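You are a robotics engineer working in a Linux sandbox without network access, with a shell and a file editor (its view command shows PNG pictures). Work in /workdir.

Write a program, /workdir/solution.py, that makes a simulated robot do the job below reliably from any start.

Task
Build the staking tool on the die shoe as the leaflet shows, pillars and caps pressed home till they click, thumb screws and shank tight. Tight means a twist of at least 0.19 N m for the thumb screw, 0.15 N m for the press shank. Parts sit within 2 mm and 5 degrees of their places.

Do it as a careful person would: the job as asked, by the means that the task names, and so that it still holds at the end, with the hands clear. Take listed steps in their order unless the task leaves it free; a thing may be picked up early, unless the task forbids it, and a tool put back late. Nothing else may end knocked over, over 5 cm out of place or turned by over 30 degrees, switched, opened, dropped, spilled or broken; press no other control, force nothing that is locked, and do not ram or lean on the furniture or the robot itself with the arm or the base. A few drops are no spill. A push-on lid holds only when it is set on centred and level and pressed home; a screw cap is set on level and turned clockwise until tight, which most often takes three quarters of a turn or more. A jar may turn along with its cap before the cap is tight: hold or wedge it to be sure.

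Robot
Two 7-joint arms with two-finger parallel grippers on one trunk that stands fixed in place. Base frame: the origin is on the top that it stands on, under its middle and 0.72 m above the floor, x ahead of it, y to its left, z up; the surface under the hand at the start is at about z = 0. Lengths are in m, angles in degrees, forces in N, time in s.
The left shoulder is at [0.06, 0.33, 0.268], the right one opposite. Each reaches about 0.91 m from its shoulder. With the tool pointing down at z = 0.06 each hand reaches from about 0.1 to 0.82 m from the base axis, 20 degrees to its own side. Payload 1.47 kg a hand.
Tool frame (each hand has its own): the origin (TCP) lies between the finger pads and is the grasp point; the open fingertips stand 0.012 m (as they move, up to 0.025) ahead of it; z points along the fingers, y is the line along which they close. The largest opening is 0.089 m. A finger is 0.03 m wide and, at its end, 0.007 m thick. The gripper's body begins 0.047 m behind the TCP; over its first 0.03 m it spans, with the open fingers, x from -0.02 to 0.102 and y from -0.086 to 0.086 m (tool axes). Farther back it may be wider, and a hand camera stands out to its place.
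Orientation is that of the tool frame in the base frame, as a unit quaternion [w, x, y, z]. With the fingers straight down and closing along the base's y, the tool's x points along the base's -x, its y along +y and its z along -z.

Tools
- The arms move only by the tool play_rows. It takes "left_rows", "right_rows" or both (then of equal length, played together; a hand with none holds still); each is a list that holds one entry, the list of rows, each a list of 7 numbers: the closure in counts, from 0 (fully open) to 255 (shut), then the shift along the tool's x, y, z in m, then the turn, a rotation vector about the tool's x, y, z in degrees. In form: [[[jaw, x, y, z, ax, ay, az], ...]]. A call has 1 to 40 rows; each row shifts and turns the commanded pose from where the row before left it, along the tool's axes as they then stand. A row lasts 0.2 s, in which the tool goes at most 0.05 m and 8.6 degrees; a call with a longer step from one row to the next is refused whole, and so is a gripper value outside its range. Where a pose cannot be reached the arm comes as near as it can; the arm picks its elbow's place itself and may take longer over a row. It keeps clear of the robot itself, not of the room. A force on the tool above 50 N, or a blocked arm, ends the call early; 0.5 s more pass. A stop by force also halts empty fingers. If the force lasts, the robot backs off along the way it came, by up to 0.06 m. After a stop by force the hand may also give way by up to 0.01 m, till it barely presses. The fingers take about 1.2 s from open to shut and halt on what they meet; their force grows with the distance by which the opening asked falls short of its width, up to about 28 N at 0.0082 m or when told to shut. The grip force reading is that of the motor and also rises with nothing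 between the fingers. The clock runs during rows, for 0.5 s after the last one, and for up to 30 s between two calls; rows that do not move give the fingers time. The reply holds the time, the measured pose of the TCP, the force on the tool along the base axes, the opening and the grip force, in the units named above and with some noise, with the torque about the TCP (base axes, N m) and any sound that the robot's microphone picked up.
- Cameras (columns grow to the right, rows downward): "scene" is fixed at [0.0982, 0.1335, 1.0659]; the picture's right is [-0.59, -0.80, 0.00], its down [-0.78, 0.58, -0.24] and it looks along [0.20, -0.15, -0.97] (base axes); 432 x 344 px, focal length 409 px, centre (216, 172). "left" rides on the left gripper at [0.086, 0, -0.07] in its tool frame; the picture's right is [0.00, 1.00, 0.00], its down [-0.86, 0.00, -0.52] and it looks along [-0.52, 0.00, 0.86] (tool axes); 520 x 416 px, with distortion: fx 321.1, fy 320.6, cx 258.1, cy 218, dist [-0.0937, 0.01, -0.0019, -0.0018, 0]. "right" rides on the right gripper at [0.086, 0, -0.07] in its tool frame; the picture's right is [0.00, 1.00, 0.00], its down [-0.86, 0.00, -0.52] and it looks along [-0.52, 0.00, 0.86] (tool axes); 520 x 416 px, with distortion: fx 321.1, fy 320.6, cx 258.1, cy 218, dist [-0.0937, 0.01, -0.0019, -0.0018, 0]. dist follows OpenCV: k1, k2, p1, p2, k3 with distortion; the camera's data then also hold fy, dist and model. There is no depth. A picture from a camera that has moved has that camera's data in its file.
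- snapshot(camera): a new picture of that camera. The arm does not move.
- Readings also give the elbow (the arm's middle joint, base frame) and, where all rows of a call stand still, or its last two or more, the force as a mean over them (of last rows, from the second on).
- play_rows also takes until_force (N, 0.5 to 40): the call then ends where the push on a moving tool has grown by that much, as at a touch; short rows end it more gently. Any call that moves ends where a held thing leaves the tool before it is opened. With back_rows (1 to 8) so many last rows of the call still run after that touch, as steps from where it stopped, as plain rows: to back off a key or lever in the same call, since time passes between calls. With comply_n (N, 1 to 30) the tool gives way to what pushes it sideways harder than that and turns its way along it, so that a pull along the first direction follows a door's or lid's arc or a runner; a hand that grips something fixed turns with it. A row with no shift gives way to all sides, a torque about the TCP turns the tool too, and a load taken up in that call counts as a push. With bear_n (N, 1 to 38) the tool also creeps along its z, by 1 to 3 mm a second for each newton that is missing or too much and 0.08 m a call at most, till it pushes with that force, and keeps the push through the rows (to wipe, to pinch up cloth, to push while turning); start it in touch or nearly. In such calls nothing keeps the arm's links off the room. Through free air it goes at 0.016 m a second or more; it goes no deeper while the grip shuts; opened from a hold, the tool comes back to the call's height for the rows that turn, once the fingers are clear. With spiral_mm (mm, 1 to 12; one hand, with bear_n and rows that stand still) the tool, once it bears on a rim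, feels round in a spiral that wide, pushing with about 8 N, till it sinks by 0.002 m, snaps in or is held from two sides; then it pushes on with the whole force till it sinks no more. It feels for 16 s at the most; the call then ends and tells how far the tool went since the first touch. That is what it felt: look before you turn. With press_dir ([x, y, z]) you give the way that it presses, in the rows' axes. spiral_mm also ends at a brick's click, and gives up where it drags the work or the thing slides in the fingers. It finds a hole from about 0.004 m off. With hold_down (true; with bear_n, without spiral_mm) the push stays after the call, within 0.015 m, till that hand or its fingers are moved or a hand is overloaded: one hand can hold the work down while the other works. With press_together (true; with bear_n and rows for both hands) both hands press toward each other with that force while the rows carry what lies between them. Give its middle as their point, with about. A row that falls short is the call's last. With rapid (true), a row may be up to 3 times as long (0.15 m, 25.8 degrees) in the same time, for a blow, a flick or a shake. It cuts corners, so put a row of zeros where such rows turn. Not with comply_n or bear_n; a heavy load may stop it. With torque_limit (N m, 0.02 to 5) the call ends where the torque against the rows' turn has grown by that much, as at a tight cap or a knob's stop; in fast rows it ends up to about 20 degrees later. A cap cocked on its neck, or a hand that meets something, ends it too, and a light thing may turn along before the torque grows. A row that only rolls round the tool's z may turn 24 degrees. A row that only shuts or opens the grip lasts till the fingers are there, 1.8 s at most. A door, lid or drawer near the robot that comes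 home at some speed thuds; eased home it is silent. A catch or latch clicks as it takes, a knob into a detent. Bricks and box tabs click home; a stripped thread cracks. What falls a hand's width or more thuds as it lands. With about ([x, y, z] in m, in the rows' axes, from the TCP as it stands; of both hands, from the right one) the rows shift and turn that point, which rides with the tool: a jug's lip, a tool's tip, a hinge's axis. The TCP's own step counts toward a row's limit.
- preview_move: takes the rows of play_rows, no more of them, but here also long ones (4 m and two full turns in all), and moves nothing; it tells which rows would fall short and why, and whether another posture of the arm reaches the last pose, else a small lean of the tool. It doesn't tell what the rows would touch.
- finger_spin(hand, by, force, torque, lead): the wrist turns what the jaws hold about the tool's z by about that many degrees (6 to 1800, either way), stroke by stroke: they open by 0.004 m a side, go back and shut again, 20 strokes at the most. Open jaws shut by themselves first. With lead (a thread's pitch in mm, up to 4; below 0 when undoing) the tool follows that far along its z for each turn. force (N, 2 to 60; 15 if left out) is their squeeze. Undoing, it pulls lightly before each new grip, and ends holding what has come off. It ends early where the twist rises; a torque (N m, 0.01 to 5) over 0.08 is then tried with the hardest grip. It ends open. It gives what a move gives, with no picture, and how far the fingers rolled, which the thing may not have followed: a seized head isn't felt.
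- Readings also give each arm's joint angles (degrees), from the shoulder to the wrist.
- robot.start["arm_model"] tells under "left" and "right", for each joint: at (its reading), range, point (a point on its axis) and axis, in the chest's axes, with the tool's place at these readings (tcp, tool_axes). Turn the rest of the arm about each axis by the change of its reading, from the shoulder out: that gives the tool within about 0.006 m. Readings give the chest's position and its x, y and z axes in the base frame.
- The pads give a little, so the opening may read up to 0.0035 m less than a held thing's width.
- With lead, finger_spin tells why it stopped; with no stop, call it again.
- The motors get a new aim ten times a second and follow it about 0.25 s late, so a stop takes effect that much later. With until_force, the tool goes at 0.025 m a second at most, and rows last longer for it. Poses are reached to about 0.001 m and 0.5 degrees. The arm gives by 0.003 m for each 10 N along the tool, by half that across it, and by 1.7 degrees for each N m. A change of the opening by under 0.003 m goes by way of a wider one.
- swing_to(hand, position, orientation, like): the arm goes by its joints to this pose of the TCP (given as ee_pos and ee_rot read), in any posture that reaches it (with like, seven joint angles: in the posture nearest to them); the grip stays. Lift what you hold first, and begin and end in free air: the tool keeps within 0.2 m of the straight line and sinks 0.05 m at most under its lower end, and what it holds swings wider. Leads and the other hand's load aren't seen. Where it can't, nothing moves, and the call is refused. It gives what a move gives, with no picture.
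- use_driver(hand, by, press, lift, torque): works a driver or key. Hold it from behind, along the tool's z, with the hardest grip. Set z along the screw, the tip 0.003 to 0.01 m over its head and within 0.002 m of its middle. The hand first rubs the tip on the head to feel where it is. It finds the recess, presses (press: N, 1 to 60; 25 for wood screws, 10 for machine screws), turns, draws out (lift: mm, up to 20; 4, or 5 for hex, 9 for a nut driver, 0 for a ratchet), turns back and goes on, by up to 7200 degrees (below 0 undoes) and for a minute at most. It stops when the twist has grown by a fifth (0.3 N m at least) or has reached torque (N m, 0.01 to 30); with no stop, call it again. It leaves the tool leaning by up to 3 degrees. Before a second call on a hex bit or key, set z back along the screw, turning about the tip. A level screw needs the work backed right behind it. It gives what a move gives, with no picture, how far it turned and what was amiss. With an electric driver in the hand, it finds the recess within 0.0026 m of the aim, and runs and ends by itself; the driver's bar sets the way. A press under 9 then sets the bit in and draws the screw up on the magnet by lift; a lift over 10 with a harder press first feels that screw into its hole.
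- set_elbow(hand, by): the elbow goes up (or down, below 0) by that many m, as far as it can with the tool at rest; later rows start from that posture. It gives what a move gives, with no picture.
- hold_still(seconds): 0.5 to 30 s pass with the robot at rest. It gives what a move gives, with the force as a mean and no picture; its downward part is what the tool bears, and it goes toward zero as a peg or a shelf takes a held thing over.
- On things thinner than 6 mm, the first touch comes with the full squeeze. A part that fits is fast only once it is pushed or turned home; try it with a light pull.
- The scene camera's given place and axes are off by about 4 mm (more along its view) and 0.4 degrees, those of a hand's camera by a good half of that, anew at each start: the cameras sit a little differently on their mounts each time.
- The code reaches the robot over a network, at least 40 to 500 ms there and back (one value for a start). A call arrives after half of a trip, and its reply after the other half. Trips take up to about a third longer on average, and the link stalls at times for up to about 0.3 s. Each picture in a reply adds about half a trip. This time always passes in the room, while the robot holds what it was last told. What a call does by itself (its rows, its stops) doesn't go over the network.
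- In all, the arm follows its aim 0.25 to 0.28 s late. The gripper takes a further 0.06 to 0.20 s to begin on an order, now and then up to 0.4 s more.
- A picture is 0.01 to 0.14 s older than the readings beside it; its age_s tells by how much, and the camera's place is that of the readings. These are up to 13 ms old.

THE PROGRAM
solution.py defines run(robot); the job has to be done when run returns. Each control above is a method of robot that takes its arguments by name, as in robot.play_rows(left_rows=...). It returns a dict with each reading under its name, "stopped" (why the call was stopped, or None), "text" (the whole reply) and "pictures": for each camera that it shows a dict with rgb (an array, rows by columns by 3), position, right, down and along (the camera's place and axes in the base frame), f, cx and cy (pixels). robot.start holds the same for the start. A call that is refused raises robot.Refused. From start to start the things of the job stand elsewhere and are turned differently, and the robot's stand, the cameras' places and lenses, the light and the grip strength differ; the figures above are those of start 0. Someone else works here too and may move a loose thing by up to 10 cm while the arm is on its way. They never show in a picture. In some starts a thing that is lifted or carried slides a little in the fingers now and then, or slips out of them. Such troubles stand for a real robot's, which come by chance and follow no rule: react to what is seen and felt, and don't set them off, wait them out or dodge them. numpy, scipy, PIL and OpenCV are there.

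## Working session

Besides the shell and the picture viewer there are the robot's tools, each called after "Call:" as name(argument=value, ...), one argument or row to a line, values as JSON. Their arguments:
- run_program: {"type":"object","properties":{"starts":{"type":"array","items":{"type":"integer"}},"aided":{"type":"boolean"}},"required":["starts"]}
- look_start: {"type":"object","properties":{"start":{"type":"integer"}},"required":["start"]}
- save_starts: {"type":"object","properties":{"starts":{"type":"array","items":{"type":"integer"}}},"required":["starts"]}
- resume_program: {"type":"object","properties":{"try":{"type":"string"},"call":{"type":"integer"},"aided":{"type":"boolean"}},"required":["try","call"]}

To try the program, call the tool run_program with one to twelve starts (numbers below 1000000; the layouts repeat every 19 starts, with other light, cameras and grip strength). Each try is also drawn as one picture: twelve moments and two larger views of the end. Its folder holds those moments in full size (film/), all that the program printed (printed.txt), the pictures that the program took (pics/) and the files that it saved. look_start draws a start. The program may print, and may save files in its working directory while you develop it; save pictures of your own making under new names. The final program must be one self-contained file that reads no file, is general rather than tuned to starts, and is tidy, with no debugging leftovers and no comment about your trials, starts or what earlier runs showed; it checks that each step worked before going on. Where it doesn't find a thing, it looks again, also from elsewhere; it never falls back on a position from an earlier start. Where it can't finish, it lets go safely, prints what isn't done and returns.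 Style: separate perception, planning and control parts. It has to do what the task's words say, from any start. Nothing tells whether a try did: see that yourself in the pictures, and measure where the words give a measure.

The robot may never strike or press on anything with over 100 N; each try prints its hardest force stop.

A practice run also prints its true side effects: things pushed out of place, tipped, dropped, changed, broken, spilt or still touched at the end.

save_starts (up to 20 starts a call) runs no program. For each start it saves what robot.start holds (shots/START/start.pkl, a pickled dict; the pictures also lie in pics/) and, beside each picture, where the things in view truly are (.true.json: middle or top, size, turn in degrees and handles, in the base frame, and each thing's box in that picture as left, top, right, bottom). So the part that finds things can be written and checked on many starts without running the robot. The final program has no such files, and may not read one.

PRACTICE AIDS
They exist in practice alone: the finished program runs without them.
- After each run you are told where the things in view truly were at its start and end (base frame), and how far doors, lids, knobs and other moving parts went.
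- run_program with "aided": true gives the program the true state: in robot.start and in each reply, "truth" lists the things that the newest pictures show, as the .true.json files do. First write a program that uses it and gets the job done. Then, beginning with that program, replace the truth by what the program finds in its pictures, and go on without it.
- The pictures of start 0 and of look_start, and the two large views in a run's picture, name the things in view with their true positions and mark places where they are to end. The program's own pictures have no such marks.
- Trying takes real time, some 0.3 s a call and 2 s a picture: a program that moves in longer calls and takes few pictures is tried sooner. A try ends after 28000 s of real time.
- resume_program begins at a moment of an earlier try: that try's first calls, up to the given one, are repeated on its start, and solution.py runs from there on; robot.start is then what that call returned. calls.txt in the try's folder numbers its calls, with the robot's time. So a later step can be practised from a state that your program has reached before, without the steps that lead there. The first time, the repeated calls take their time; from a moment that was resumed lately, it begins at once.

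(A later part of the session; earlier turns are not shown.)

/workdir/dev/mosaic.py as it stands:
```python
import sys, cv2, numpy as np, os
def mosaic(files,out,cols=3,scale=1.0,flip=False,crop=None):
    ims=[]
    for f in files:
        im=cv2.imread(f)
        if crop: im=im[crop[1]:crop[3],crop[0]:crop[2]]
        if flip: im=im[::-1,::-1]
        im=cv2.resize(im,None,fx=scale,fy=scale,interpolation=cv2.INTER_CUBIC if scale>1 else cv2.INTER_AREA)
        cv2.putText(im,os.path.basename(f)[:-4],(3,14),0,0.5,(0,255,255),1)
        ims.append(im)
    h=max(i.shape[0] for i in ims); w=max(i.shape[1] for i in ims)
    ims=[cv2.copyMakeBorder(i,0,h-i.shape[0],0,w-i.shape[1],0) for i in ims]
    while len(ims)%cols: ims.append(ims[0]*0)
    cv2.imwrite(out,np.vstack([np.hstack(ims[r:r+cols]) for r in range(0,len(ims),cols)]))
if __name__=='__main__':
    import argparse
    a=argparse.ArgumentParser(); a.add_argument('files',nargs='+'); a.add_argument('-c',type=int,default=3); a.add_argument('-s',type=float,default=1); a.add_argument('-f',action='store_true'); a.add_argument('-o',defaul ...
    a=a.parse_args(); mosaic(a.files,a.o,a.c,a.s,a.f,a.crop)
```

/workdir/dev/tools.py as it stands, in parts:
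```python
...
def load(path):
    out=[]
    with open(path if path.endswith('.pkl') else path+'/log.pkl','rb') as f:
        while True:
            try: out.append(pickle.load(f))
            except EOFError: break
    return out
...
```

View /workdir/tmp/m.png

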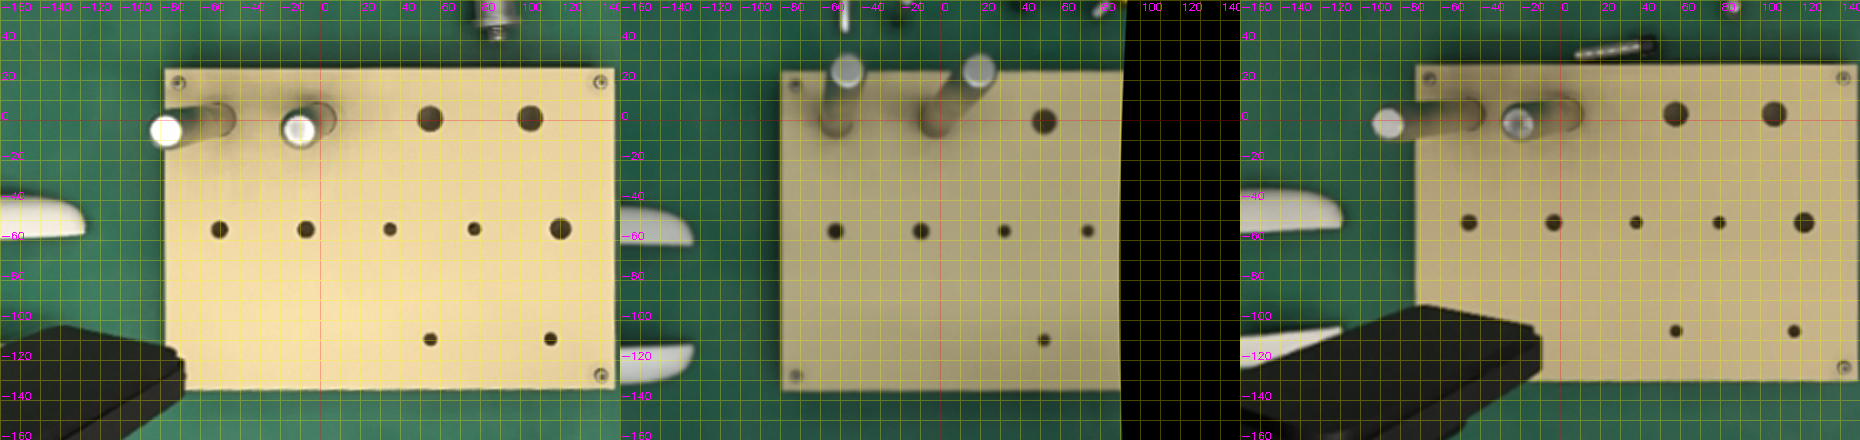

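```bash
mkdir -p /workdir/dev/src; cd /workdir/dev/src
cat > 00_head.py <<'E'
"""Builds the staking tool on the die shoe.

Perception fits models of the parts to the pictures of the two hand cameras. Planning picks
grasps, views and paths that keep the arms clear. Control carries them out under force guards.
The job runs through the leaflet's steps and checks each before the next.

Poses are 4x4 matrices in the base frame. Lengths are in metres and angles in degrees, but the
catalogue of shapes is written in millimetres.
"""
import itertools
from collections import namedtuple
from dataclasses import dataclass

import cv2
import numpy as np
from scipy.spatial import ConvexHull, cKDTree
from scipy.spatial.transform import Rotation

cv2.setNumThreads(1)

# ==================================================================================================
# Geometry
# ==================================================================================================

MM = 0.001
X, Y, Z = np.eye(3)


def unit(vectors):
    return vectors / np.maximum(np.linalg.norm(vectors, axis=-1, keepdims=True), 1e-12)


def pose(rotation=np.eye(3), position=np.zeros(3)):
    """The pose, or stack of poses, with this rotation and position."""
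    rotation, position = np.asarray(rotation), np.asarray(position)
    result = np.zeros(np.broadcast_shapes(rotation.shape[:-2], position.shape[:-1]) + (4, 4))
    result[..., :3, :3], result[..., :3, 3], result[..., 3, 3] = rotation, position, 1
    return result


def turn(axis, degrees):
    return pose(Rotation.from_rotvec(np.multiply.outer(degrees, axis), degrees=True).as_matrix())


def shift(vector):
    return pose(position=vector)


def inverse(frame):
    return pose(frame[:3, :3].T, -frame[:3, :3].T @ frame[:3, 3])


def transform(frames, points):
    return points @ np.swapaxes(frames[..., :3, :3], -1, -2) + frames[..., None, :3, 3]


def origin(frames):
    return frames[..., :3, 3]


def nudge(frames, twists):
    """Shifts frames by twists[:3] and turns them about their origins by twists[3:] (radians)."""
    turns = Rotation.from_rotvec(twists[..., 3:].reshape(-1, 3)).as_matrix()
    turns = turns.reshape(twists.shape[:-1] + (3, 3))
    return pose(turns @ frames[..., :3, :3], origin(frames) + twists[..., :3])


def twist_between(start, end):
    """The twist that nudges one frame onto another."""
    rotation = Rotation.from_matrix(end[:3, :3] @ start[:3, :3].T)
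    return np.r_[origin(end) - origin(start), rotation.as_rotvec()]


def angle_between(a, b):
    return np.degrees(np.arccos(np.clip(unit(a) @ unit(b), -1, 1)))


def midpoints(length, spacing):
    """Evenly spread fractions of a length, about this far apart."""
    count = max(1, round(length / spacing))
    return (np.arange(count) + 0.5) / count


def box_corners(xs, ys, zs):
    return np.array(list(itertools.product(xs, ys, zs)), float)


def ring(radius, height, count=14):
    angles = np.linspace(0, 2 * np.pi, count, endpoint=False)
    return np.c_[radius * np.cos(angles), radius * np.sin(angles), np.full(count, height)]

E
cat > 10_shapes.py <<'E'

# ==================================================================================================
# Perception: the shapes of the things
# ==================================================================================================

TABLE, BLACK, STEEL, GOLD, YELLOW, RED, BLUE, WOOD, MOTLEY = range(9)

Skin = namedtuple("Skin", "points normals areas colours")
Edges = namedtuple("Edges", "points spans")


class Solid:
    """A convex body of one colour."""

    def __init__(self, corners, colour=MOTLEY):
        self.corners, self.colour = corners, colour
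        self.planes = np.unique(ConvexHull(corners).equations.round(6), axis=0)


class Shape:
    """A rigid shape about its middle, with z up as it stands in the finished tool.

    skin and edges are the samples by which pictures are judged, solids serve to draw it, cloud to
    keep clear of it, and rests are the ways in which it can lie on a flat surface.
    """

    def __init__(self, name, solids, skin, edges, cloud, rests, colour):
        self.name, self.solids, self.cloud, self.rests, self.colour = name, solids, cloud, rests, colour
        self.skin = Skin(*(np.array(column) for column in zip(*skin)))
        self.edges = Edges(*(np.array(column) for column in zip(*edges)))
        self.corners = np.vstack([solid.corners for solid in solids])
        self.size = np.ptp(self.corners, axis=0)
        self.radius = np.linalg.norm(self.corners, axis=1).max()
        self.mean_area = ConvexHull(self.corners).area / 4

    def depth_below(self, frames):
        """How far the shape's lowest point lies under its middle."""
        return -(frames[..., 2, :3] @ self.corners.T).min(axis=-1)


class Turned(Shape):
    """A body of revolution, from its profile: (radius, height, colour of the next stretch).

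    Its samples are laid out for an eye on the +x side; it is spun so as to face each camera.
    """

    SIGHT_STEP = 5

    def __init__(self, name, profile, colour, rests):
        outline = np.array([corner[:2] for corner in profile], float) * MM
        outline[:, 1] -= outline[:, 1].max() / 2
        self.outline = outline
        spacing = np.sqrt(outline[:, 0].max() * np.ptp(outline[:, 1])) / 4.5
        solids, skin, edges, cloud = [], [], [], []
        for (r0, z0), (r1, z1), (_, _, tint) in zip(outline, outline[1:], profile):
            length = np.hypot(r1 - r0, z1 - z0)
            outward, upward = (z1 - z0) / length, (r0 - r1) / length
            step = spacing if abs(outward) > 0.5 else min(spacing, max(r0, r1) / 2.5)
            for part in midpoints(length, step):
                r, z = r0 + part * (r1 - r0), z0 + part * (z1 - z0)
                spokes = ring(1, 0, max(8, round(2 * np.pi * r / step)))
                area = 2 * np.pi * r * length / len(midpoints(length, step)) / len(spokes)
                skin += [(r * spoke + z * Z, outward * spoke + upward * Z, area, tint)
                         for spoke in spokes if outward * spoke[0] > -0.1 or abs(upward) > 0.3]
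            for part in np.linspace(0, 1, 2 + int(length / (4 * MM))):
                r = r0 + part * (r1 - r0)
                cloud.append(ring(r, z0 + part * (z1 - z0), 4 + int(r / MM)))
            if z1 > z0:
                solids.append(Solid(np.vstack([ring(r0, z0), ring(r1, z1)]), tint))
            if z1 - z0 > 3 * MM:
                parts = midpoints(length, spacing * 0.8)
                edges += [((0, side * (r0 + part * (r1 - r0)), z0 + part * (z1 - z0)),
                           np.array([0, side * (r1 - r0), z1 - z0]) / len(parts))
                          for part in parts for side in (-1, 1)]
        for r, z in np.unique(outline[outline[:, 0] > 0], axis=0):
            spokes = ring(1, 0, 16)
            edges += [(r * spoke + z * Z, np.cross(Z, spoke) * r * np.pi / 8) for spoke in spokes]
        super().__init__(name, solids, skin, edges, np.vstack(cloud),
                         [turn(Y, tilt) for tilt in rests], colour)
        self.skin_sights = self._sights(self.skin.points)
        self.edge_sights = self._sights(self.edges.points)
        hidden = self.edge_sights.sum(axis=1) == 0
        self.edge_sights[hidden] = False

    def _sights(self, points):
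        """For each point and each bearing in the xz plane: does the body leave the view free?"""
        cell, middle = 0.1 * MM, 1000
        body = np.zeros((2 * middle, middle), np.uint8)
        cv2.fillPoly(body, [np.round(self.outline / cell + [0, middle]).astype(np.int32)], 1)
        body = cv2.erode(body, np.ones((7, 7), np.uint8))
        bearings = np.radians(np.arange(-180, 181, self.SIGHT_STEP))
        ways = np.c_[np.cos(bearings), 0 * bearings, np.sin(bearings)]
        free = np.ones((len(points), len(ways)), bool)
        for distance in np.geomspace(1 * MM, 50 * MM, 24):
            probes = (points[:, None] + distance * ways) / cell
            free &= body[(probes[..., 2] + middle).astype(int),
                         np.hypot(probes[..., 0], probes[..., 1]).astype(int)] == 0
        return free

    def face(self, frames, eye):
        """The frames to use for this eye, and which skin and edge samples it can see in them."""
        local = np.einsum("nji,nj->ni", frames[:, :3, :3], eye - origin(frames))
        aside = np.hypot(local[:, 0], local[:, 1])

        def seen(points, sights):
            bearing = np.degrees(np.arctan2(local[:, 2:] - points[:, 2], aside[:, None] - points[:, 0]))
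            return sights[np.arange(len(points)), ((bearing + 180) / self.SIGHT_STEP + 0.5).astype(int)]

        spun = frames @ turn(Z, np.degrees(np.arctan2(local[:, 1], local[:, 0])))
        return spun, seen(self.skin.points, self.skin_sights), seen(self.edges.points, self.edge_sights)


class Block(Shape):
    """A cuboid with round marks, (x, y, diameter, colour), on its top and bottom faces."""

    def __init__(self, name, size, colour, rests, top=(), bottom=()):
        half = np.array(size) * MM / 2
        spacing = np.sqrt(half[0] * half[1]) / 4
        solids = [Solid(box_corners(*np.outer(half, [-1, 1])), colour)]
        skin, edges, cloud, borders = [], [], [], []
        for a, side in itertools.product(range(3), (-1, 1)):
            b, c = (a + 1) % 3, (a + 2) % 3
            normal, across, along = side * np.eye(3)[a], np.eye(3)[b], np.eye(3)[c]
            marks = {1: top, -1: bottom}[side] if a == 2 else ()
            points = self._grid(half, normal, b, c, spacing)
            skin += [(point, normal, 4 * half[b] * half[c] / len(points), colour) for point in points
                     if all(np.hypot(*(point[:2] / MM - mark[:2])) > mark[2] / 2 + 1 for mark in marks)]
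            cloud.append(self._grid(half, normal, b, c, max(4 * MM, spacing / 5), rim=True))
            parts = midpoints(2 * half[c], spacing * 0.7)
            for flank, part in itertools.product((-across, across), parts):
                edges.append(((normal + flank + (2 * part - 1) * along) * half, 2 * half * along / len(parts)))
                borders.append((normal, flank))
            for number, (x, y, diameter, tint) in enumerate(marks):
                centre, r = np.array([x * MM, y * MM, side * half[2]]), diameter * MM / 2
                proud = side * (number + 1) * 0.02 * MM
                solids.append(Solid(centre + np.vstack([ring(r, 0), ring(r, proud)]), tint))
                for spoke in ring(1, 0, 12):
                    edges.append((centre + r * spoke, np.cross(Z, spoke) * r * np.pi / 6))
                    borders.append((normal, normal))
        super().__init__(name, solids, skin, edges, np.vstack(cloud), rests, colour)
        self.borders = np.array(borders)

    @staticmethod
    def _grid(half, normal, b, c, spacing, rim=False):
        steps = [np.linspace(0, 1, 2 + int(2 * half[k] / spacing)) if rim else midpoints(2 * half[k], spacing)
                 for k in (b, c)]
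        points = np.tile(normal, (len(steps[0]) * len(steps[1]), 1))
        points[:, [b, c]] = 2 * np.array(list(itertools.product(*steps))) - 1
        return points * half

    def face(self, frames, eye):
        local = np.einsum("nji,nj->ni", frames[:, :3, :3], eye - origin(frames))
        rays = local[:, None] - self.edges.points
        facing = np.einsum("nek,ejk->nej", rays, self.borders).max(axis=2) > 0
        return frames, np.ones((len(frames), len(self.skin.points)), bool), facing


def holes(diameter, colour, *spots):
    return [(x, y, diameter, colour) for x, y in spots]


def pair(offset):
    return (-offset, 0), (offset, 0)


FLAT = [np.eye(4)]
ANY_FACE = [np.eye(4), turn(X, 180), turn(X, 90)]

DOWEL = Turned("dowel pin", [(0, 0, STEEL), (3, 0, STEEL), (4, 1.5, STEEL), (4, 28.5, STEEL),
                             (3, 30, STEEL), (0, 30, STEEL)], STEEL, (0, 90))
POST = Turned("stop post", [(0, 0, STEEL), (6, 0, STEEL), (6, 41, YELLOW), (7.5, 41, YELLOW),
                            (7.5, 58, YELLOW), (0, 58, YELLOW)], YELLOW, (0, 88, 180))
PILLAR = Turned("guide pillar", [(0, 0, STEEL), (6.5, 0, STEEL), (8, 2.5, STEEL), (8, 89.5, STEEL),
                                 (6.5, 92, STEEL), (0, 92, STEEL)], STEEL, (0, 90))
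SPRING = Turned("die spring", [(8.5, 0, BLUE), (12.7, 0, BLUE), (12.7, 48, BLUE), (8.5, 48, BLUE),
                               (8.5, 0, BLUE)], BLUE, (0, 90))
PUNCH = Turned("staking punch", [(0, 0, STEEL), (1.5, 0, STEEL), (3, 5, STEEL), (3, 35, BLACK),
                                 (5, 35, BLACK), (5, 44, BLACK), (0, 44, BLACK)], STEEL, (0, 86, 180))
SCREW = Turned("thumb screw", [(0, 0, STEEL), (3, 0, STEEL), (3, 21, GOLD), (6, 21, GOLD), (6, 29, GOLD),
                               (12, 29, GOLD), (12, 39, GOLD), (0, 39, GOLD)], GOLD, (0, 72, 90, 180))
SHANK = Turned("press shank", [(0, 0, STEEL), (5, 0, STEEL), (5, 7, STEEL), (12.5, 7, STEEL),
                               (12.5, 11, STEEL), (10, 11, STEEL), (10, 38, STEEL), (12, 38, STEEL),
                               (12, 55, STEEL), (0, 55, STEEL)], STEEL, (0, 90, 180))
CAP = Turned("pillar cap", [(0, 11, BLACK), (8, 11, BLACK), (8, 0, BLACK), (12, 0, BLACK),
                            (12, 15, BLACK), (0, 15, BLACK)], BLACK, (0, 90, 180))

ANVIL_HOLES = holes(8.4, BLACK, *pair(23))
ANVIL = Block("anvil block", (68, 40, 16), BLACK, ANY_FACE,
              top=ANVIL_HOLES + holes(7.6, STEEL, *pair(7)), bottom=ANVIL_HOLES)
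PLATE_HOLES = holes(24, GOLD, *pair(72)) + holes(16.6, MOTLEY, *pair(72)) + holes(6.4, MOTLEY, *pair(33), *pair(7))
PLATE = Block("punch plate", (176, 44, 12), STEEL, ANY_FACE, top=PLATE_HOLES, bottom=PLATE_HOLES)
BACKING_HOLES = holes(7, MOTLEY, *pair(33))
BACKING = Block("backing plate", (96, 44, 16), RED, ANY_FACE,
                top=BACKING_HOLES + holes(10.5, MOTLEY, (0, 0)),
                bottom=BACKING_HOLES + holes(12, MOTLEY, *pair(9)))

SHOE = Block("die shoe", (190, 90, 20), STEEL, FLAT,
             top=holes(12, MOTLEY, *pair(23)) + holes(16, MOTLEY, *pair(47)) + holes(20, MOTLEY, *pair(72))
             + holes(11, MOTLEY, *itertools.product((-85, 85), (-35, 35))))
RACK = Block("rack", (225, 160, 20), WOOD, FLAT,
             top=holes(16.6, MOTLEY, (-85, 55), (-35, 55)) + holes(12.6, MOTLEY, (20, 55), (70, 55))
             + holes(8.6, MOTLEY, (-85, 0), (-42, 0)) + holes(10.6, MOTLEY, (85, 0))
             + holes(6.6, MOTLEY, (0, 0), (42, 0), (20, -55), (80, -55))
             + holes(7, MOTLEY, *itertools.product((-105, 105), (-73, 73))))
LEAFLET = Block("leaflet", (420, 328, 3), MOTLEY, [turn(X, 54)])


@dataclass(eq=False)
class Thing:
    """A shape at a pose."""
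    shape: Shape
    frame: np.ndarray

    @property
    def position(self):
        return origin(self.frame)

    @property
    def axis(self):
        return self.frame[:3, 2]

    def cloud(self):
        return transform(self.frame, self.shape.cloud)

E
cd /workdir; python dev/mosaic.py $(ls runs/006_start0/pics/*.png | sed -n '7p;8p;9p;23,25p;31,33p;47,49p;55,57p;63,65p;71,73p;79,81p') -c 6 -s 1 --crop 110 60 420 340
```

```text
(no output)
```

View /workdir/tmp/m.png

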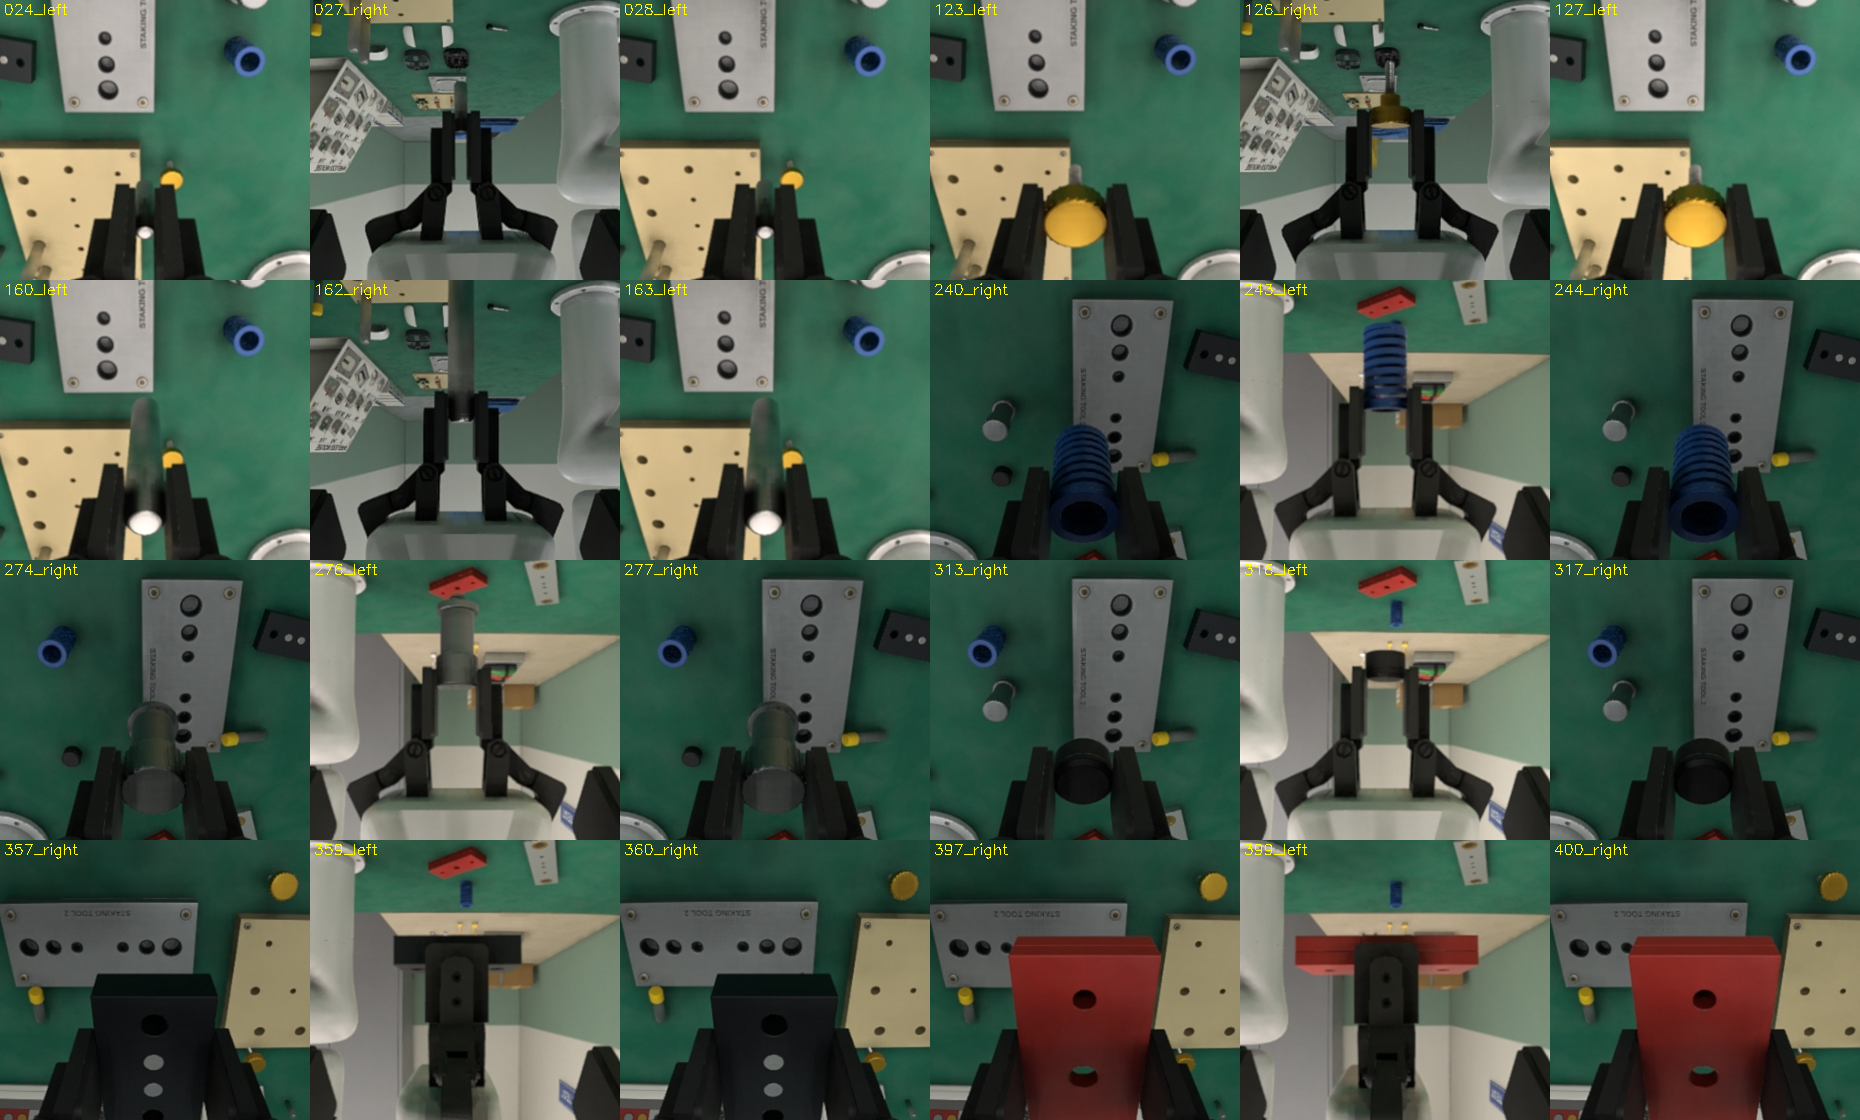

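```bash
cd /workdir/dev/src
cat > 20_vision.py <<'E'

# ==================================================================================================
# Perception: cameras and pictures
# ==================================================================================================

WIDTH, HEIGHT, FOCAL = 572, 464, 320.0
PRINCIPAL = np.array([WIDTH - 1, HEIGHT - 1]) / 2
MAT_COLOUR = np.array([49.0, 100.0, 79.0])

# Ranges of red/green, blue/green and green relative to the mat, in a picture balanced on the mat.
COLOUR_RANGES = {
    TABLE: [((0.30, 0.68), (0.68, 0.92), (0.25, 1.7)), ((1.02, 1.16), (0.68, 0.86), (0.8, 3.0))],
    BLACK: [((0.82, 1.20), (0.85, 1.20), (0.05, 1.0))],
    STEEL: [((0.82, 1.08), (0.86, 1.10), (0.60, 4.0))],
    GOLD: [((0.95, 1.50), (0.10, 0.58), (0.30, 4.0))],
    YELLOW: [((1.02, 1.35), (0.10, 0.50), (0.70, 4.0))],
    RED: [((1.50, 4.00), (0.70, 1.30), (0.05, 2.0))],
    BLUE: [((0.25, 0.85), (1.10, 2.50), (0.05, 2.2))],
    WOOD: [((1.02, 1.18), (0.66, 0.84), (0.90, 3.5))],
}
DARK_FLOOR = 6.0
COLOUR_LOW, COLOUR_STEP, COLOUR_BINS = np.array([-1.4, -2.0, -2.6]), np.array([0.04, 0.04, 0.2]), (72, 76, 21)


def colour_table():
    """For each named colour and each colour code: how well they agree, from 0 to 1."""
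    codes = np.indices(COLOUR_BINS).reshape(3, -1).T
    values = COLOUR_LOW + (codes + 0.5) * COLOUR_STEP

    def within(ranges):
        low, high = np.log(ranges).T
        beyond = np.maximum(0, np.maximum(low - values, values - high)) / [0.09, 0.08, 0.25]
        return np.exp(-0.5 * (beyond ** 2).sum(axis=1))

    table = [np.max([within(ranges) for ranges in COLOUR_RANGES[colour]], axis=0) for colour in range(MOTLEY)]
    return np.array(table + [1 - within(COLOUR_RANGES[TABLE][0])], np.float32)


AGREEMENT = colour_table()


class Camera:
    """A hand camera: its lens, its colour balance and the error of its mount."""

    def __init__(self, picture):
        lens = np.array([[picture["f"], 0, picture["cx"]], [0, picture["fy"], picture["cy"]], [0, 0, 1]])
        ideal = np.array([[FOCAL, 0, PRINCIPAL[0]], [0, FOCAL, PRINCIPAL[1]], [0, 0, 1]])
        self.maps = cv2.initUndistortRectifyMap(lens, np.array(picture["dist"]), None, ideal,
                                                (WIDTH, HEIGHT), cv2.CV_32FC1)
        rows, columns = picture["rgb"].shape[:2]
        u, v = (part[::2, ::2] for part in self.maps)
        self.blind = (u < 3) | (u > columns - 4) | (v < 3) | (v > rows - 4)
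        self.mount = np.eye(4)
        self.mat_colours = []

    def balance(self, rgb):
        """Gains that bring the mat, as this camera has seen it so far, to its standard colour."""
        pixels = rgb[::4, ::4].reshape(-1, 3).astype(float)
        red, green, blue = pixels.T
        mat = pixels[(green > 30) & (red < 0.72 * green) & (blue < 0.98 * green) & (blue > 0.55 * green)]
        if len(mat) > 0.1 * len(pixels):
            self.mat_colours.append(np.median(mat, axis=0))
        return MAT_COLOUR / np.median(self.mat_colours or [MAT_COLOUR], axis=0)


class View:
    """One picture, with maps of its colours and edges and a drawing of what is known to be in it."""

    RAYS = np.dstack([(np.indices((HEIGHT, WIDTH))[::-1, ::2, ::2].transpose(1, 2, 0) + 0.5 - PRINCIPAL) / FOCAL,
                      np.ones((HEIGHT // 2, WIDTH // 2))]).astype(np.float32)

    def __init__(self, picture, camera, robot_solids):
        self.camera, self.robot_solids = camera, robot_solids
        axes = np.column_stack([picture["right"], picture["down"], picture["along"]])
        self.nominal = pose(Rotation.from_matrix(axes).as_matrix(), picture["position"])
        self.image = cv2.remap(picture["rgb"], *camera.maps, cv2.INTER_CUBIC, borderMode=cv2.BORDER_REPLICATE)
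        self.gains = camera.balance(picture["rgb"]).astype(np.float32)
        balanced = cv2.GaussianBlur(self.image * self.gains, (0, 0), 0.7)
        self.codes = self._colour_codes(balanced)
        self.edges = self._edge_map(balanced)
        self.depth = self.expected = None

    @staticmethod
    def _colour_codes(balanced):
        red, green, blue = cv2.split(np.log(balanced + DARK_FLOOR))
        mat = np.log(MAT_COLOUR + DARK_FLOOR)
        values = (red - green, blue - green, green - mat[1])
        bins = [np.clip((value - low) / step, 0, count - 1).astype(np.int32)
                for value, low, step, count in zip(values, COLOUR_LOW, COLOUR_STEP, COLOUR_BINS)]
        return np.ravel_multi_index(bins, COLOUR_BINS).astype(np.int32)

    @staticmethod
    def _edge_map(balanced):
        """Thin edges of like strength, as cosine and sine of twice the angle of their normals."""
        tones = cv2.GaussianBlur(np.sqrt(balanced + DARK_FLOOR), (0, 0), 0.6)
        dx, dy = (cv2.Sobel(tones, cv2.CV_32F, *order, scale=1 / 8) for order in ((1, 0), (0, 1)))
        channels = np.ones((1, 3), np.float32)
        cosine, sine = cv2.transform(dx * dx - dy * dy, channels), cv2.transform(2 * dx * dy, channels)
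        power = cv2.magnitude(cosine, sine)
        scale = 127 / (cv2.dilate(power, np.ones((5, 5), np.uint8)) + 0.03)
        return cv2.merge([cosine * scale, sine * scale]).astype(np.int8)

    @property
    def frame(self):
        return self.nominal @ self.camera.mount

    @staticmethod
    def pixels(points):
        """Where points given in the camera's frame appear."""
        return FOCAL * points[..., :2] / np.maximum(points[..., 2:], 0.01) + PRINCIPAL

    def project(self, points):
        local = transform(inverse(self.frame), points)
        return self.pixels(local), local[..., 2]

    def look_up(self, points, tolerance):
        """Pixel indices of points in the camera's frame, and whether nothing known hides them."""
        spots = self.pixels(points) + 0.5
        columns = np.clip(spots[..., 0], 0, WIDTH - 1).astype(np.intp)
        rows = np.clip(spots[..., 1], 0, HEIGHT - 1).astype(np.intp)
        coarse = (rows >> 1) * (WIDTH // 2) + (columns >> 1)
        free = (points[..., 2] < self.depth.take(coarse) + tolerance) & (points[..., 2] > 0.03)
        return rows * WIDTH + columns, coarse, free

    def draw(self, things):
        """Draws the robot and these things afresh as what the picture is expected to show."""
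        self.depth = np.full(self.camera.blind.shape, 9, np.float32)
        self.expected = np.full(self.camera.blind.shape, TABLE, np.uint8)
        for solid, frame in self.robot_solids:
            self._draw_solid(solid, frame)
        self.depth = cv2.erode(self.depth, np.ones((3, 3), np.uint8))
        self.expected[self.depth < 9] = MOTLEY
        self.depth[self.camera.blind] = -1
        self.depth[[0, -1]] = self.depth[:, [0, -1]] = -1
        for thing in things:
            self.add(thing)

    def add(self, thing):
        for solid in thing.shape.solids:
            self._draw_solid(solid, thing.frame)

    def _draw_solid(self, solid, frame):
        placed = inverse(self.frame) @ frame
        corners = transform(placed, solid.corners)
        if corners[:, 2].max() < 0.02:
            return
        spots = np.clip(self.pixels(corners) / 2, 0, [WIDTH // 2, HEIGHT // 2])
        (left, top), (right, bottom) = spots.min(axis=0).astype(int), np.ceil(spots.max(axis=0)).astype(int)
        if left == right or top == bottom:
            return
        window = np.s_[top:bottom + 1, left:right + 1]
        normals = solid.planes[:, :3] @ placed[:3, :3].T
        gaps = (normals @ origin(placed) - solid.planes[:, 3]).astype(np.float32)
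        slopes = np.tensordot(normals.astype(np.float32), self.RAYS[window], (1, 2))
        crossings = gaps[:, None, None] / np.where(slopes == 0, np.float32(1e-9), slopes)
        enter = np.where(slopes < 0, crossings, -9).max(axis=0)
        leave = np.where(slopes >= 0, crossings, 9).min(axis=0)
        hit = (enter > 0.02) & (enter < leave) & (enter < self.depth[window])
        self.depth[window][hit], self.expected[window][hit] = enter[hit], solid.colour

    def unexplained(self, colour):
        """Half-size map of how much better a colour suits each pixel than what is expected there."""
        codes = self.codes[::2, ::2]
        return (AGREEMENT[colour].take(codes) - AGREEMENT[self.expected, codes]) * (self.depth > 0)


# ==================================================================================================
# Perception: fitting shapes to pictures
# ==================================================================================================

Fit = namedtuple("Fit", "frame support quality")

ON_SURFACE = np.diag([1.0, 1, 0, 0, 0, 1])
ANY_WAY = np.eye(6)


def evidence(shape, frames, views):
    """How much the views speak for the shape at each frame, and how much of it they could see.

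    Colours count where they differ from what would be seen without it, edges where they run as its
    own do. Steel that mirrors the table has no colour of its own. A full view counts about 1.
    """
    support, cover = np.zeros((2, len(frames)))
    for view in views:
        spots, depths = view.project(origin(frames))
        margin = FOCAL * shape.radius / np.maximum(depths, 0.01)
        near = (np.abs(spots - PRINCIPAL) < PRINCIPAL + margin[:, None]).all(axis=1) & (depths > 0)
        if not near.any():
            continue
        camera = inverse(view.frame)
        spun, skin_seen, edges_seen = shape.face(frames[near], origin(view.frame))
        placed = (camera @ spun).astype(np.float32)
        rotations = np.swapaxes(placed[:, :3, :3], 1, 2)
        for gain, weight in (_skin_evidence(shape, view, placed, rotations, skin_seen, camera[:3, 2]),
                             _edge_evidence(shape, view, placed, rotations, edges_seen)):
            support[near] += (gain * weight).sum(axis=1) / 2
            cover[near] += weight.sum(axis=1) / 2
    return support, cover


def _skin_evidence(shape, view, placed, rotations, seen, up):
    skin = shape.skin
    points = transform(placed, skin.points.astype(np.float32))
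    normals = skin.normals.astype(np.float32) @ rotations
    toward = -points / np.sqrt(np.einsum("nmk,nmk->nm", points, points))[..., None]
    facing = np.einsum("nmk,nmk->nm", normals, toward)
    mirrors_table = (skin.colours == STEEL) & (2 * facing * (normals @ up) - toward @ up < 0.2)
    fine, coarse, free = view.look_up(points, 2 * MM)
    codes = view.codes.take(fine)
    own, other = AGREEMENT[skin.colours, codes], AGREEMENT[view.expected.take(coarse), codes]
    weight = np.maximum(facing, 0) * (seen & free & ~mirrors_table) * (skin.areas / shape.mean_area)
    return own * (2 - other) - 1, weight


def _edge_samples(shape, placed, rotations):
    """The edge samples in the camera's frame, and their spans across the line of sight."""
    points = transform(placed, shape.edges.points.astype(np.float32))
    spans = shape.edges.spans.astype(np.float32) @ rotations
    return points, spans[..., :2] - points[..., :2] * (spans[..., 2:] / np.maximum(points[..., 2:], 0.01))


def _edge_evidence(shape, view, placed, rotations, seen):
    points, spans = _edge_samples(shape, placed, rotations)
    fine, _, free = view.look_up(points, 2 * MM)
    du, dv = spans[..., 0], spans[..., 1]
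    length = np.hypot(du, dv) + 1e-9
    edges = view.edges.reshape(-1, 2).take(fine, axis=0)
    match = (edges[..., 0] * (dv * dv - du * du) - edges[..., 1] * (2 * du * dv)) / (127 * length * length)
    return 1.6 * np.maximum(match, -0.1) - 0.3, length * (seen & free) / (6 * np.sqrt(shape.mean_area))


def climb(shape, frames, views, freedom, reach, rng, rounds=8, tries=24):
    """Improves each frame by random steps that shrink from the given reach to a millimetre."""
    lever = np.repeat([1, 1.2 / shape.radius], 3)
    support = evidence(shape, frames, views)[0]
    for size in np.geomspace(reach, 0.7 * MM, rounds):
        steps = (rng.normal(size=(len(frames), tries, 6)) * lever * size) @ freedom.T
        trials = nudge(frames[:, None], steps * rng.uniform(0.2, 1, (len(frames), tries, 1)))
        scores = evidence(shape, trials.reshape(-1, 4, 4), views)[0].reshape(len(frames), tries)
        best = np.arange(len(frames)), scores.argmax(axis=1)
        frames = np.where((scores[best] > support)[:, None, None], trials[best], frames)
        support = np.maximum(scores[best], support)
    return frames, support


def edge_equations(shape, frame, view, reach, tolerance=2 * MM):
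    """Matches the shape's edges with the picture's, up to reach pixels off.

    Returns weighted linear equations for a nudge of the shape and for one of the camera in its own
    frame, and the misses in pixels that they are to make good.
    """
    camera = view.frame
    spun, _, seen = shape.face(frame[None], origin(camera))
    placed = inverse(camera) @ spun
    points, spans = (array[0] for array in _edge_samples(shape, placed, np.swapaxes(placed[:, :3, :3], 1, 2)))
    keep = seen[0] & view.look_up(points, tolerance)[2]
    points, spans = points[keep], spans[keep]
    if not len(points):
        return np.zeros((0, 6)), np.zeros((0, 6)), np.zeros(0)
    normals = unit(spans[:, ::-1] * [-1, 1])
    offsets = np.arange(-reach - 1.5, reach + 1.6, 0.5)
    spots = (view.pixels(points)[:, None] + offsets[:, None] * normals[:, None]).astype(np.float32)
    along = (normals[:, None, ::-1] * [-1, 1]).astype(np.float32)
    lines = sum(cv2.remap(view.image, spots + step * along, None, cv2.INTER_CUBIC) * view.gains for step in (-1, 0, 1))
    slopes = np.linalg.norm(lines[:, 4:] + lines[:, 3:-1] - lines[:, 1:-3] - lines[:, :-4], axis=2) / 9
    before, middle, after = slopes[:, :-2], slopes[:, 1:-1], slopes[:, 2:]
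    offsets = offsets[3:-3]
    appeal = np.sqrt(middle) * ((middle >= before) & (middle > after)) / (1 + (1.5 * offsets / reach) ** 2)
    best = np.arange(len(points)), appeal.argmax(axis=1)
    bend = np.minimum(before[best] - 2 * middle[best] + after[best], -1e-6)
    misses = offsets[best[1]] + np.clip(0.25 * (before[best] - after[best]) / bend, -0.25, 0.25)
    extent = FOCAL * np.linalg.norm(spans, axis=1) / points[:, 2]
    weights = (appeal[best] > 0) * middle[best] ** 2 / (middle[best] ** 2 + 16) * np.minimum(extent / 8, 1)
    weights = np.sqrt(weights) / (1 + (2.5 * misses / reach) ** 2)
    pulls = FOCAL * np.c_[normals, -(normals * points[:, :2]).sum(axis=1) / points[:, 2]] / points[:, 2:]
    turns = np.cross(points - origin(placed[0]), pulls)
    for_shape = np.c_[pulls @ camera[:3, :3].T, turns @ camera[:3, :3].T]
    for_camera = -np.c_[pulls, np.cross(points, pulls)]
    return for_shape * weights[:, None], for_camera * weights[:, None], misses * weights


def refine(shape, frame, views, freedom, doubt=3 * MM):
    """Settles a frame that is nearly right on the edges in the views, and rates it."""
    spread = freedom * np.repeat([doubt, doubt / shape.radius], 3)
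    moved = np.zeros(6)
    for reach in (4, 3, 2, 2, 1.5):
        equations = [edge_equations(shape, nudge(frame, spread @ moved), view, reach) for view in views]
        slopes = np.vstack([equation[0] for equation in equations]) @ spread
        misses = np.concatenate([equation[2] for equation in equations])
        moved = moved + np.linalg.solve(slopes.T @ slopes + np.eye(6), slopes.T @ misses - moved)
    return rate(shape, nudge(frame, spread @ moved), views)


def rate(shape, frame, views):
    support, cover = (value[0] for value in evidence(shape, frame[None], views))
    return Fit(frame, support, support / (cover + 0.05))


def guesses(shape, views, rotations, lifts, rng):
    """Frames of the shape that would account for unexplained pixels of its colour.

    Each of the rotations is given a random spot of the shape's skin, laid on the ray of a random
    such pixel, where the shape's lowest point is at the matching lift.
    """
    eyes, rays, chances = [], [], []
    for view in views:
        mask = (view.unexplained(shape.colour) > 0.5).astype(np.uint8)
        mask = cv2.morphologyEx(mask, cv2.MORPH_OPEN, np.ones((2, 2), np.uint8))
        labels, stats = cv2.connectedComponentsWithStats(mask)[1:3]
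        areas = stats[labels[mask > 0], cv2.CC_STAT_AREA]
        usual = shape.mean_area * (FOCAL / 2 / origin(view.frame)[2]) ** 2
        rays.append(View.RAYS[mask > 0] @ view.frame[:3, :3].T)
        eyes.append(np.tile(origin(view.frame), (len(areas), 1)))
        chances.append(np.minimum(1, 8 * areas / usual) / np.maximum(areas, usual / 8) * (rays[-1][:, 2] < -0.1))
    eyes, rays, chances = np.vstack(eyes), np.vstack(rays), np.concatenate(chances)
    if not chances.any():
        return np.zeros((0, 4, 4))
    picks = rng.choice(len(rays), len(rotations), p=chances / chances.sum())
    eyes, rays = eyes[picks], rays[picks]
    skin = shape.skin
    spun, seen, _ = shape.face(rotations @ shift(np.zeros(3)), np.array([0, 0, 1.0]))
    upward = np.maximum(spun[:, 2, :3] @ skin.normals.T, 0.02) * seen * skin.areas * (skin.colours == shape.colour)
    spots = skin.points[(upward * rng.exponential(size=upward.shape) ** -1).argmax(axis=1)]
    spots = np.einsum("nij,nj->ni", spun[:, :3, :3], spots)
    heights = lifts + shape.depth_below(rotations) + spots[:, 2]
    return pose(rotations[:, :3, :3], eyes + rays * ((heights - eyes[:, 2]) / rays[:, 2])[:, None] - spots)


def distinct(shape, frames, support, count):
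    """The best supported frames that are not much alike."""
    marks = transform(frames, np.array([Z if isinstance(shape, Turned) else X + Y, np.zeros(3)]) * shape.radius)
    chosen, open_ = [], support > 0
    while open_.any() and len(chosen) < count:
        chosen.append(np.where(open_, support, -np.inf).argmax())
        open_ &= np.linalg.norm(marks - marks[chosen[-1]], axis=2).max(axis=1) > 0.6 * shape.radius
    return frames[chosen]


def search(shape, views, rng, within, rests=None, lifts=(0.0,), count=2):
    """Fits of the shape to what is unexplained in the views, best first.

    It lies in one of the rests at one of the lifts or, with no rests, in any way at any lift.
    within(points) tells the places that are of interest.
    """
    number = 600 * len(rests) * len(lifts) if rests else 6000
    if rests:
        rotations = turn(Z, rng.uniform(0, 360, number)) @ np.array(rests)[rng.integers(len(rests), size=number)]
    else:
        rotations = pose(Rotation.random(number, rng).as_matrix())
    frames = guesses(shape, views, rotations, rng.choice(lifts, number), rng)
    frames = frames[within(origin(frames))]
    support = np.concatenate([evidence(shape, frames[at:at + 300], views)[0] for at in range(0, len(frames) + 1, 300)])
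    frames = distinct(shape, frames, support - np.min(support, initial=0), 10 + 5 * count)
    if not len(frames):
        return []
    freedom = ON_SURFACE if rests else ANY_WAY
    frames, support = climb(shape, frames, views, freedom, 0.3 * shape.radius, rng, rounds=6 if rests else 12, tries=16)
    frames = distinct(shape, frames, support, 2 + 2 * count)
    if len(frames):
        frames = climb(shape, frames, views, freedom, 0.15 * shape.radius, rng, rounds=6 if rests else 14)[0]
    return sorted((refine(shape, frame, views, freedom) for frame in frames), key=lambda fit: -fit.support)


def calibrate(things, views):
    """Adjusts the cameras' mounts and the places of things on the table until all edges agree."""
    cameras = list(dict.fromkeys(view.camera for view in views))
    first = 6 * len(cameras)
    stiffness = np.concatenate([np.repeat([1 / (2 * MM), 1 / np.radians(0.25)], 3)] * len(cameras)) ** 2
    for reach in (6, 5, 4, 3, 3, 2, 2, 1.5, 1.5):
        size = first + 3 * len(things)
        normal, wanted = np.eye(size), np.zeros(size)
        normal[range(first), range(first)] = stiffness
        wanted[:first] = -stiffness * np.concatenate([twist_between(np.eye(4), camera.mount) for camera in cameras])
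        for view, (number, thing) in itertools.product(views, enumerate(things)):
            for_shape, for_camera, misses = edge_equations(thing.shape, thing.frame, view, reach, 8 * MM)
            slopes = np.c_[for_camera, for_shape[:, [0, 1, 5]]]
            unknowns = np.r_[6 * cameras.index(view.camera) + np.arange(6), first + 3 * number + np.arange(3)]
            normal[np.ix_(unknowns, unknowns)] += slopes.T @ slopes
            wanted[unknowns] += slopes.T @ misses
        steps = np.linalg.solve(normal, wanted)
        for camera, step in zip(cameras, steps[:first].reshape(-1, 6)):
            camera.mount = camera.mount @ nudge(np.eye(4), step)
        for thing, (dx, dy, spin) in zip(things, steps[first:].reshape(-1, 3)):
            thing.frame = nudge(thing.frame, np.array([dx, dy, 0, 0, 0, spin]))

E
cat > 15_body.py <<'E'

# ==================================================================================================
# The robot's own shape
# ==================================================================================================

DOWN = pose(np.diag([-1.0, 1, -1]))
FULL_OPENING = 0.089
CAMERA_IN_TOOL = pose(np.array([[0, 1, 0], [-0.855, 0, -0.5187], [-0.5187, 0, 0.855]]).T, [0.086, 0, -0.07])


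def tip_reach(opening):
    """How far the fingertips stand ahead of the TCP; the linkage carries them forward as they shut."""
    return np.sqrt(0.055 ** 2 - (0.0355 - (FULL_OPENING - opening) / 2) ** 2) - 0.030


def hand_boxes(opening):
    """The hand as boxes in the tool frame: rows of (low corner, high corner). Fingertips come first."""
    inner, tip = opening / 2 / MM, tip_reach(opening) / MM
    fingers = [((-15, inner, tip - 12), (15, inner + 7, tip)),
               ((-15, inner, tip - 38), (15, inner + 11, tip - 12)),
               ((-16, inner, tip - 56), (16, inner + 19, tip - 38)),
               ((-18, 0, -80), (18, min(inner + 54, 87), tip - 54))]
    mirrored = [((x0, -y1, z0), (x1, -y0, z1)) for (x0, y0, z0), (x1, y1, z1) in fingers]
    body = [((-22, -56, -80), (36, 56, -47)), ((-40, -56, -160), (42, 56, -77)),
            ((70, -17, -105), (116, 17, -62)), ((36, -17, -135), (100, 17, -95))]
    return np.array([box for boxes in zip(fingers, mirrored) for box in boxes] + body) * MM


class Chain:
    """The kinematics of one arm, for many postures at once. Joint angles are in radians."""

    LINK_RADII = np.array([0.075, 0.07, 0.06, 0.06, 0.05])

    def __init__(self, start, side):
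        model, chest = start["arm_model"][side], np.array(start["chest position"])
        self.reference, self.limits = np.radians(model["at"]), np.radians(model["range"])
        self.pivots, self.axes = np.array(model["point"]) + chest, unit(np.array(model["axis"]))
        self.tool = pose(np.array(model["tool_axes"]).T, np.array(model["tcp"]) + chest)
        self.shoulder = self.pivots[1]
        self.sense = np.sign(self.axes[0, 2])
        self.crosses = np.cross(np.eye(3), self.axes[:, None])

    def forward(self, postures):
        """The tool's frames, and the joints' pivots and axes."""
        angles = (postures - self.reference)[..., None, None]
        turns = np.eye(3) + np.sin(angles) * self.crosses + (1 - np.cos(angles)) * (self.crosses @ self.crosses)
        moves = pose(turns, self.pivots - (turns @ self.pivots[..., None])[..., 0])
        frames = np.stack(list(itertools.accumulate(np.moveaxis(moves, -3, 0), np.matmul)), axis=-3)
        pivots = (frames[..., :3, :3] @ self.pivots[..., None])[..., 0] + origin(frames)
        return frames[..., -1, :, :] @ self.tool, pivots, (frames[..., :3, :3] @ self.axes[..., None])[..., 0]

    def spine(self, postures):
        """Points along the arm from the shoulder to the back of the hand, joined by its links."""
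        tool, pivots, _ = self.forward(postures)
        back = transform(tool, np.array([[0, 0, -0.27], [0, 0, -0.16]]))
        return np.concatenate([pivots[..., [1, 3, 4, 5], :], back], axis=-2)

    def solids(self, posture, tool, opening):
        """The arm as (solid, frame) pairs."""
        ball = np.vstack([np.eye(3), -np.eye(3), unit(box_corners(*[(-1, 1)] * 3))])
        spine = self.spine(posture)
        links = [np.vstack([a + radius * ball, b + radius * ball]) for a, b, radius in zip(spine, spine[1:], self.LINK_RADII)]
        links.append(np.vstack([ring(0.07, 0), ring(0.07, self.shoulder[2])]) + self.shoulder * [1, 1, 0])
        return ([(Solid(corners), np.eye(4)) for corners in links]
                + [(Solid(box_corners(*box.T)), tool) for box in hand_boxes(opening)])


POLE = Solid(np.vstack([ring(0.052, 0), ring(0.052, 0.06)]))

E
cat > /workdir/dev/build.py <<'E'
import sys,glob
src=sorted(glob.glob('/workdir/dev/src/*.py'))
out=sys.argv[1] if len(sys.argv)>1 else '/workdir/dev/lib.py'
text=''.join(open(f).read() for f in src).rstrip()+'\n'
for extra in sys.argv[2:]: text+='\n\n'+open(extra).read()
open(out,'w').write(text)
E
cd /workdir; python dev/build.py; python - <<'E'
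import sys,time; sys.path.insert(0,'dev')
t=time.time()
from lib import *
print(time.time()-t)
for s in (DOWEL,POST,PILLAR,SPRING,PUNCH,SCREW,SHANK,CAP,ANVIL,PLATE,BACKING,SHOE,RACK,LEAFLET): print(s.name,len(s.skin.points),len(s.edges.points),len(s.cloud),len(s.solids))
import pickle
st=pickle.load(open('shots/0/start.pkl','rb'))
c=Chain(st,'right'); np.set_printoptions(precision=4,suppress=True)
T,p,a=c.forward(np.radians([0,0,0,90,0,90,0.]))
print(T,p,a,c.sense,Chain(st,'left').sense)
E
```

```text
2.892967939376831
dowel pin 113 92 116 3
stop post 119 96 250 2
guide pillar 126 100 362 3
die spring 134 86 476 1
staking punch 123 112 161 3
thumb screw 112 116 269 3
press shank 148 154 448 4
pillar cap 211 76 250 1
anvil block 172 184 828 7
punch plate 144 316 1786 17
backing plate 178 196 1144 8
die shoe 172 228 3374 11
rack 157 280 4438 16
leaflet 158 96 3814 1
[[ 1.      0.      0.0001  0.5309]
 [ 0.     -1.      0.0001 -0.3299]
 [ 0.0001 -0.0001 -1.      0.3919]
 [ 0.      0.      0.      1.    ]] [[ 0.0599 -0.3299  0.2682]
 [ 0.0599 -0.3299  0.2682]
 [ 0.0599 -0.3299  0.5613]
 [ 0.1123 -0.3299  0.5613]
 [ 0.4548 -0.3299  0.6387]
 [ 0.4548 -0.3299  0.6387]
 [ 0.5309 -0.3299  0.5417]] [[ 0.      0.      1.    ]
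 [-0.0001  1.     -0.    ]
 [-0.      0.      1.    ]
 [-0.0001  1.      0.0001]
 [ 1.     -0.      0.0001]
 [-0.0001  1.      0.0001]
 [ 0.0001  0.0001 -1.    ]] 1.0 -1.0
```

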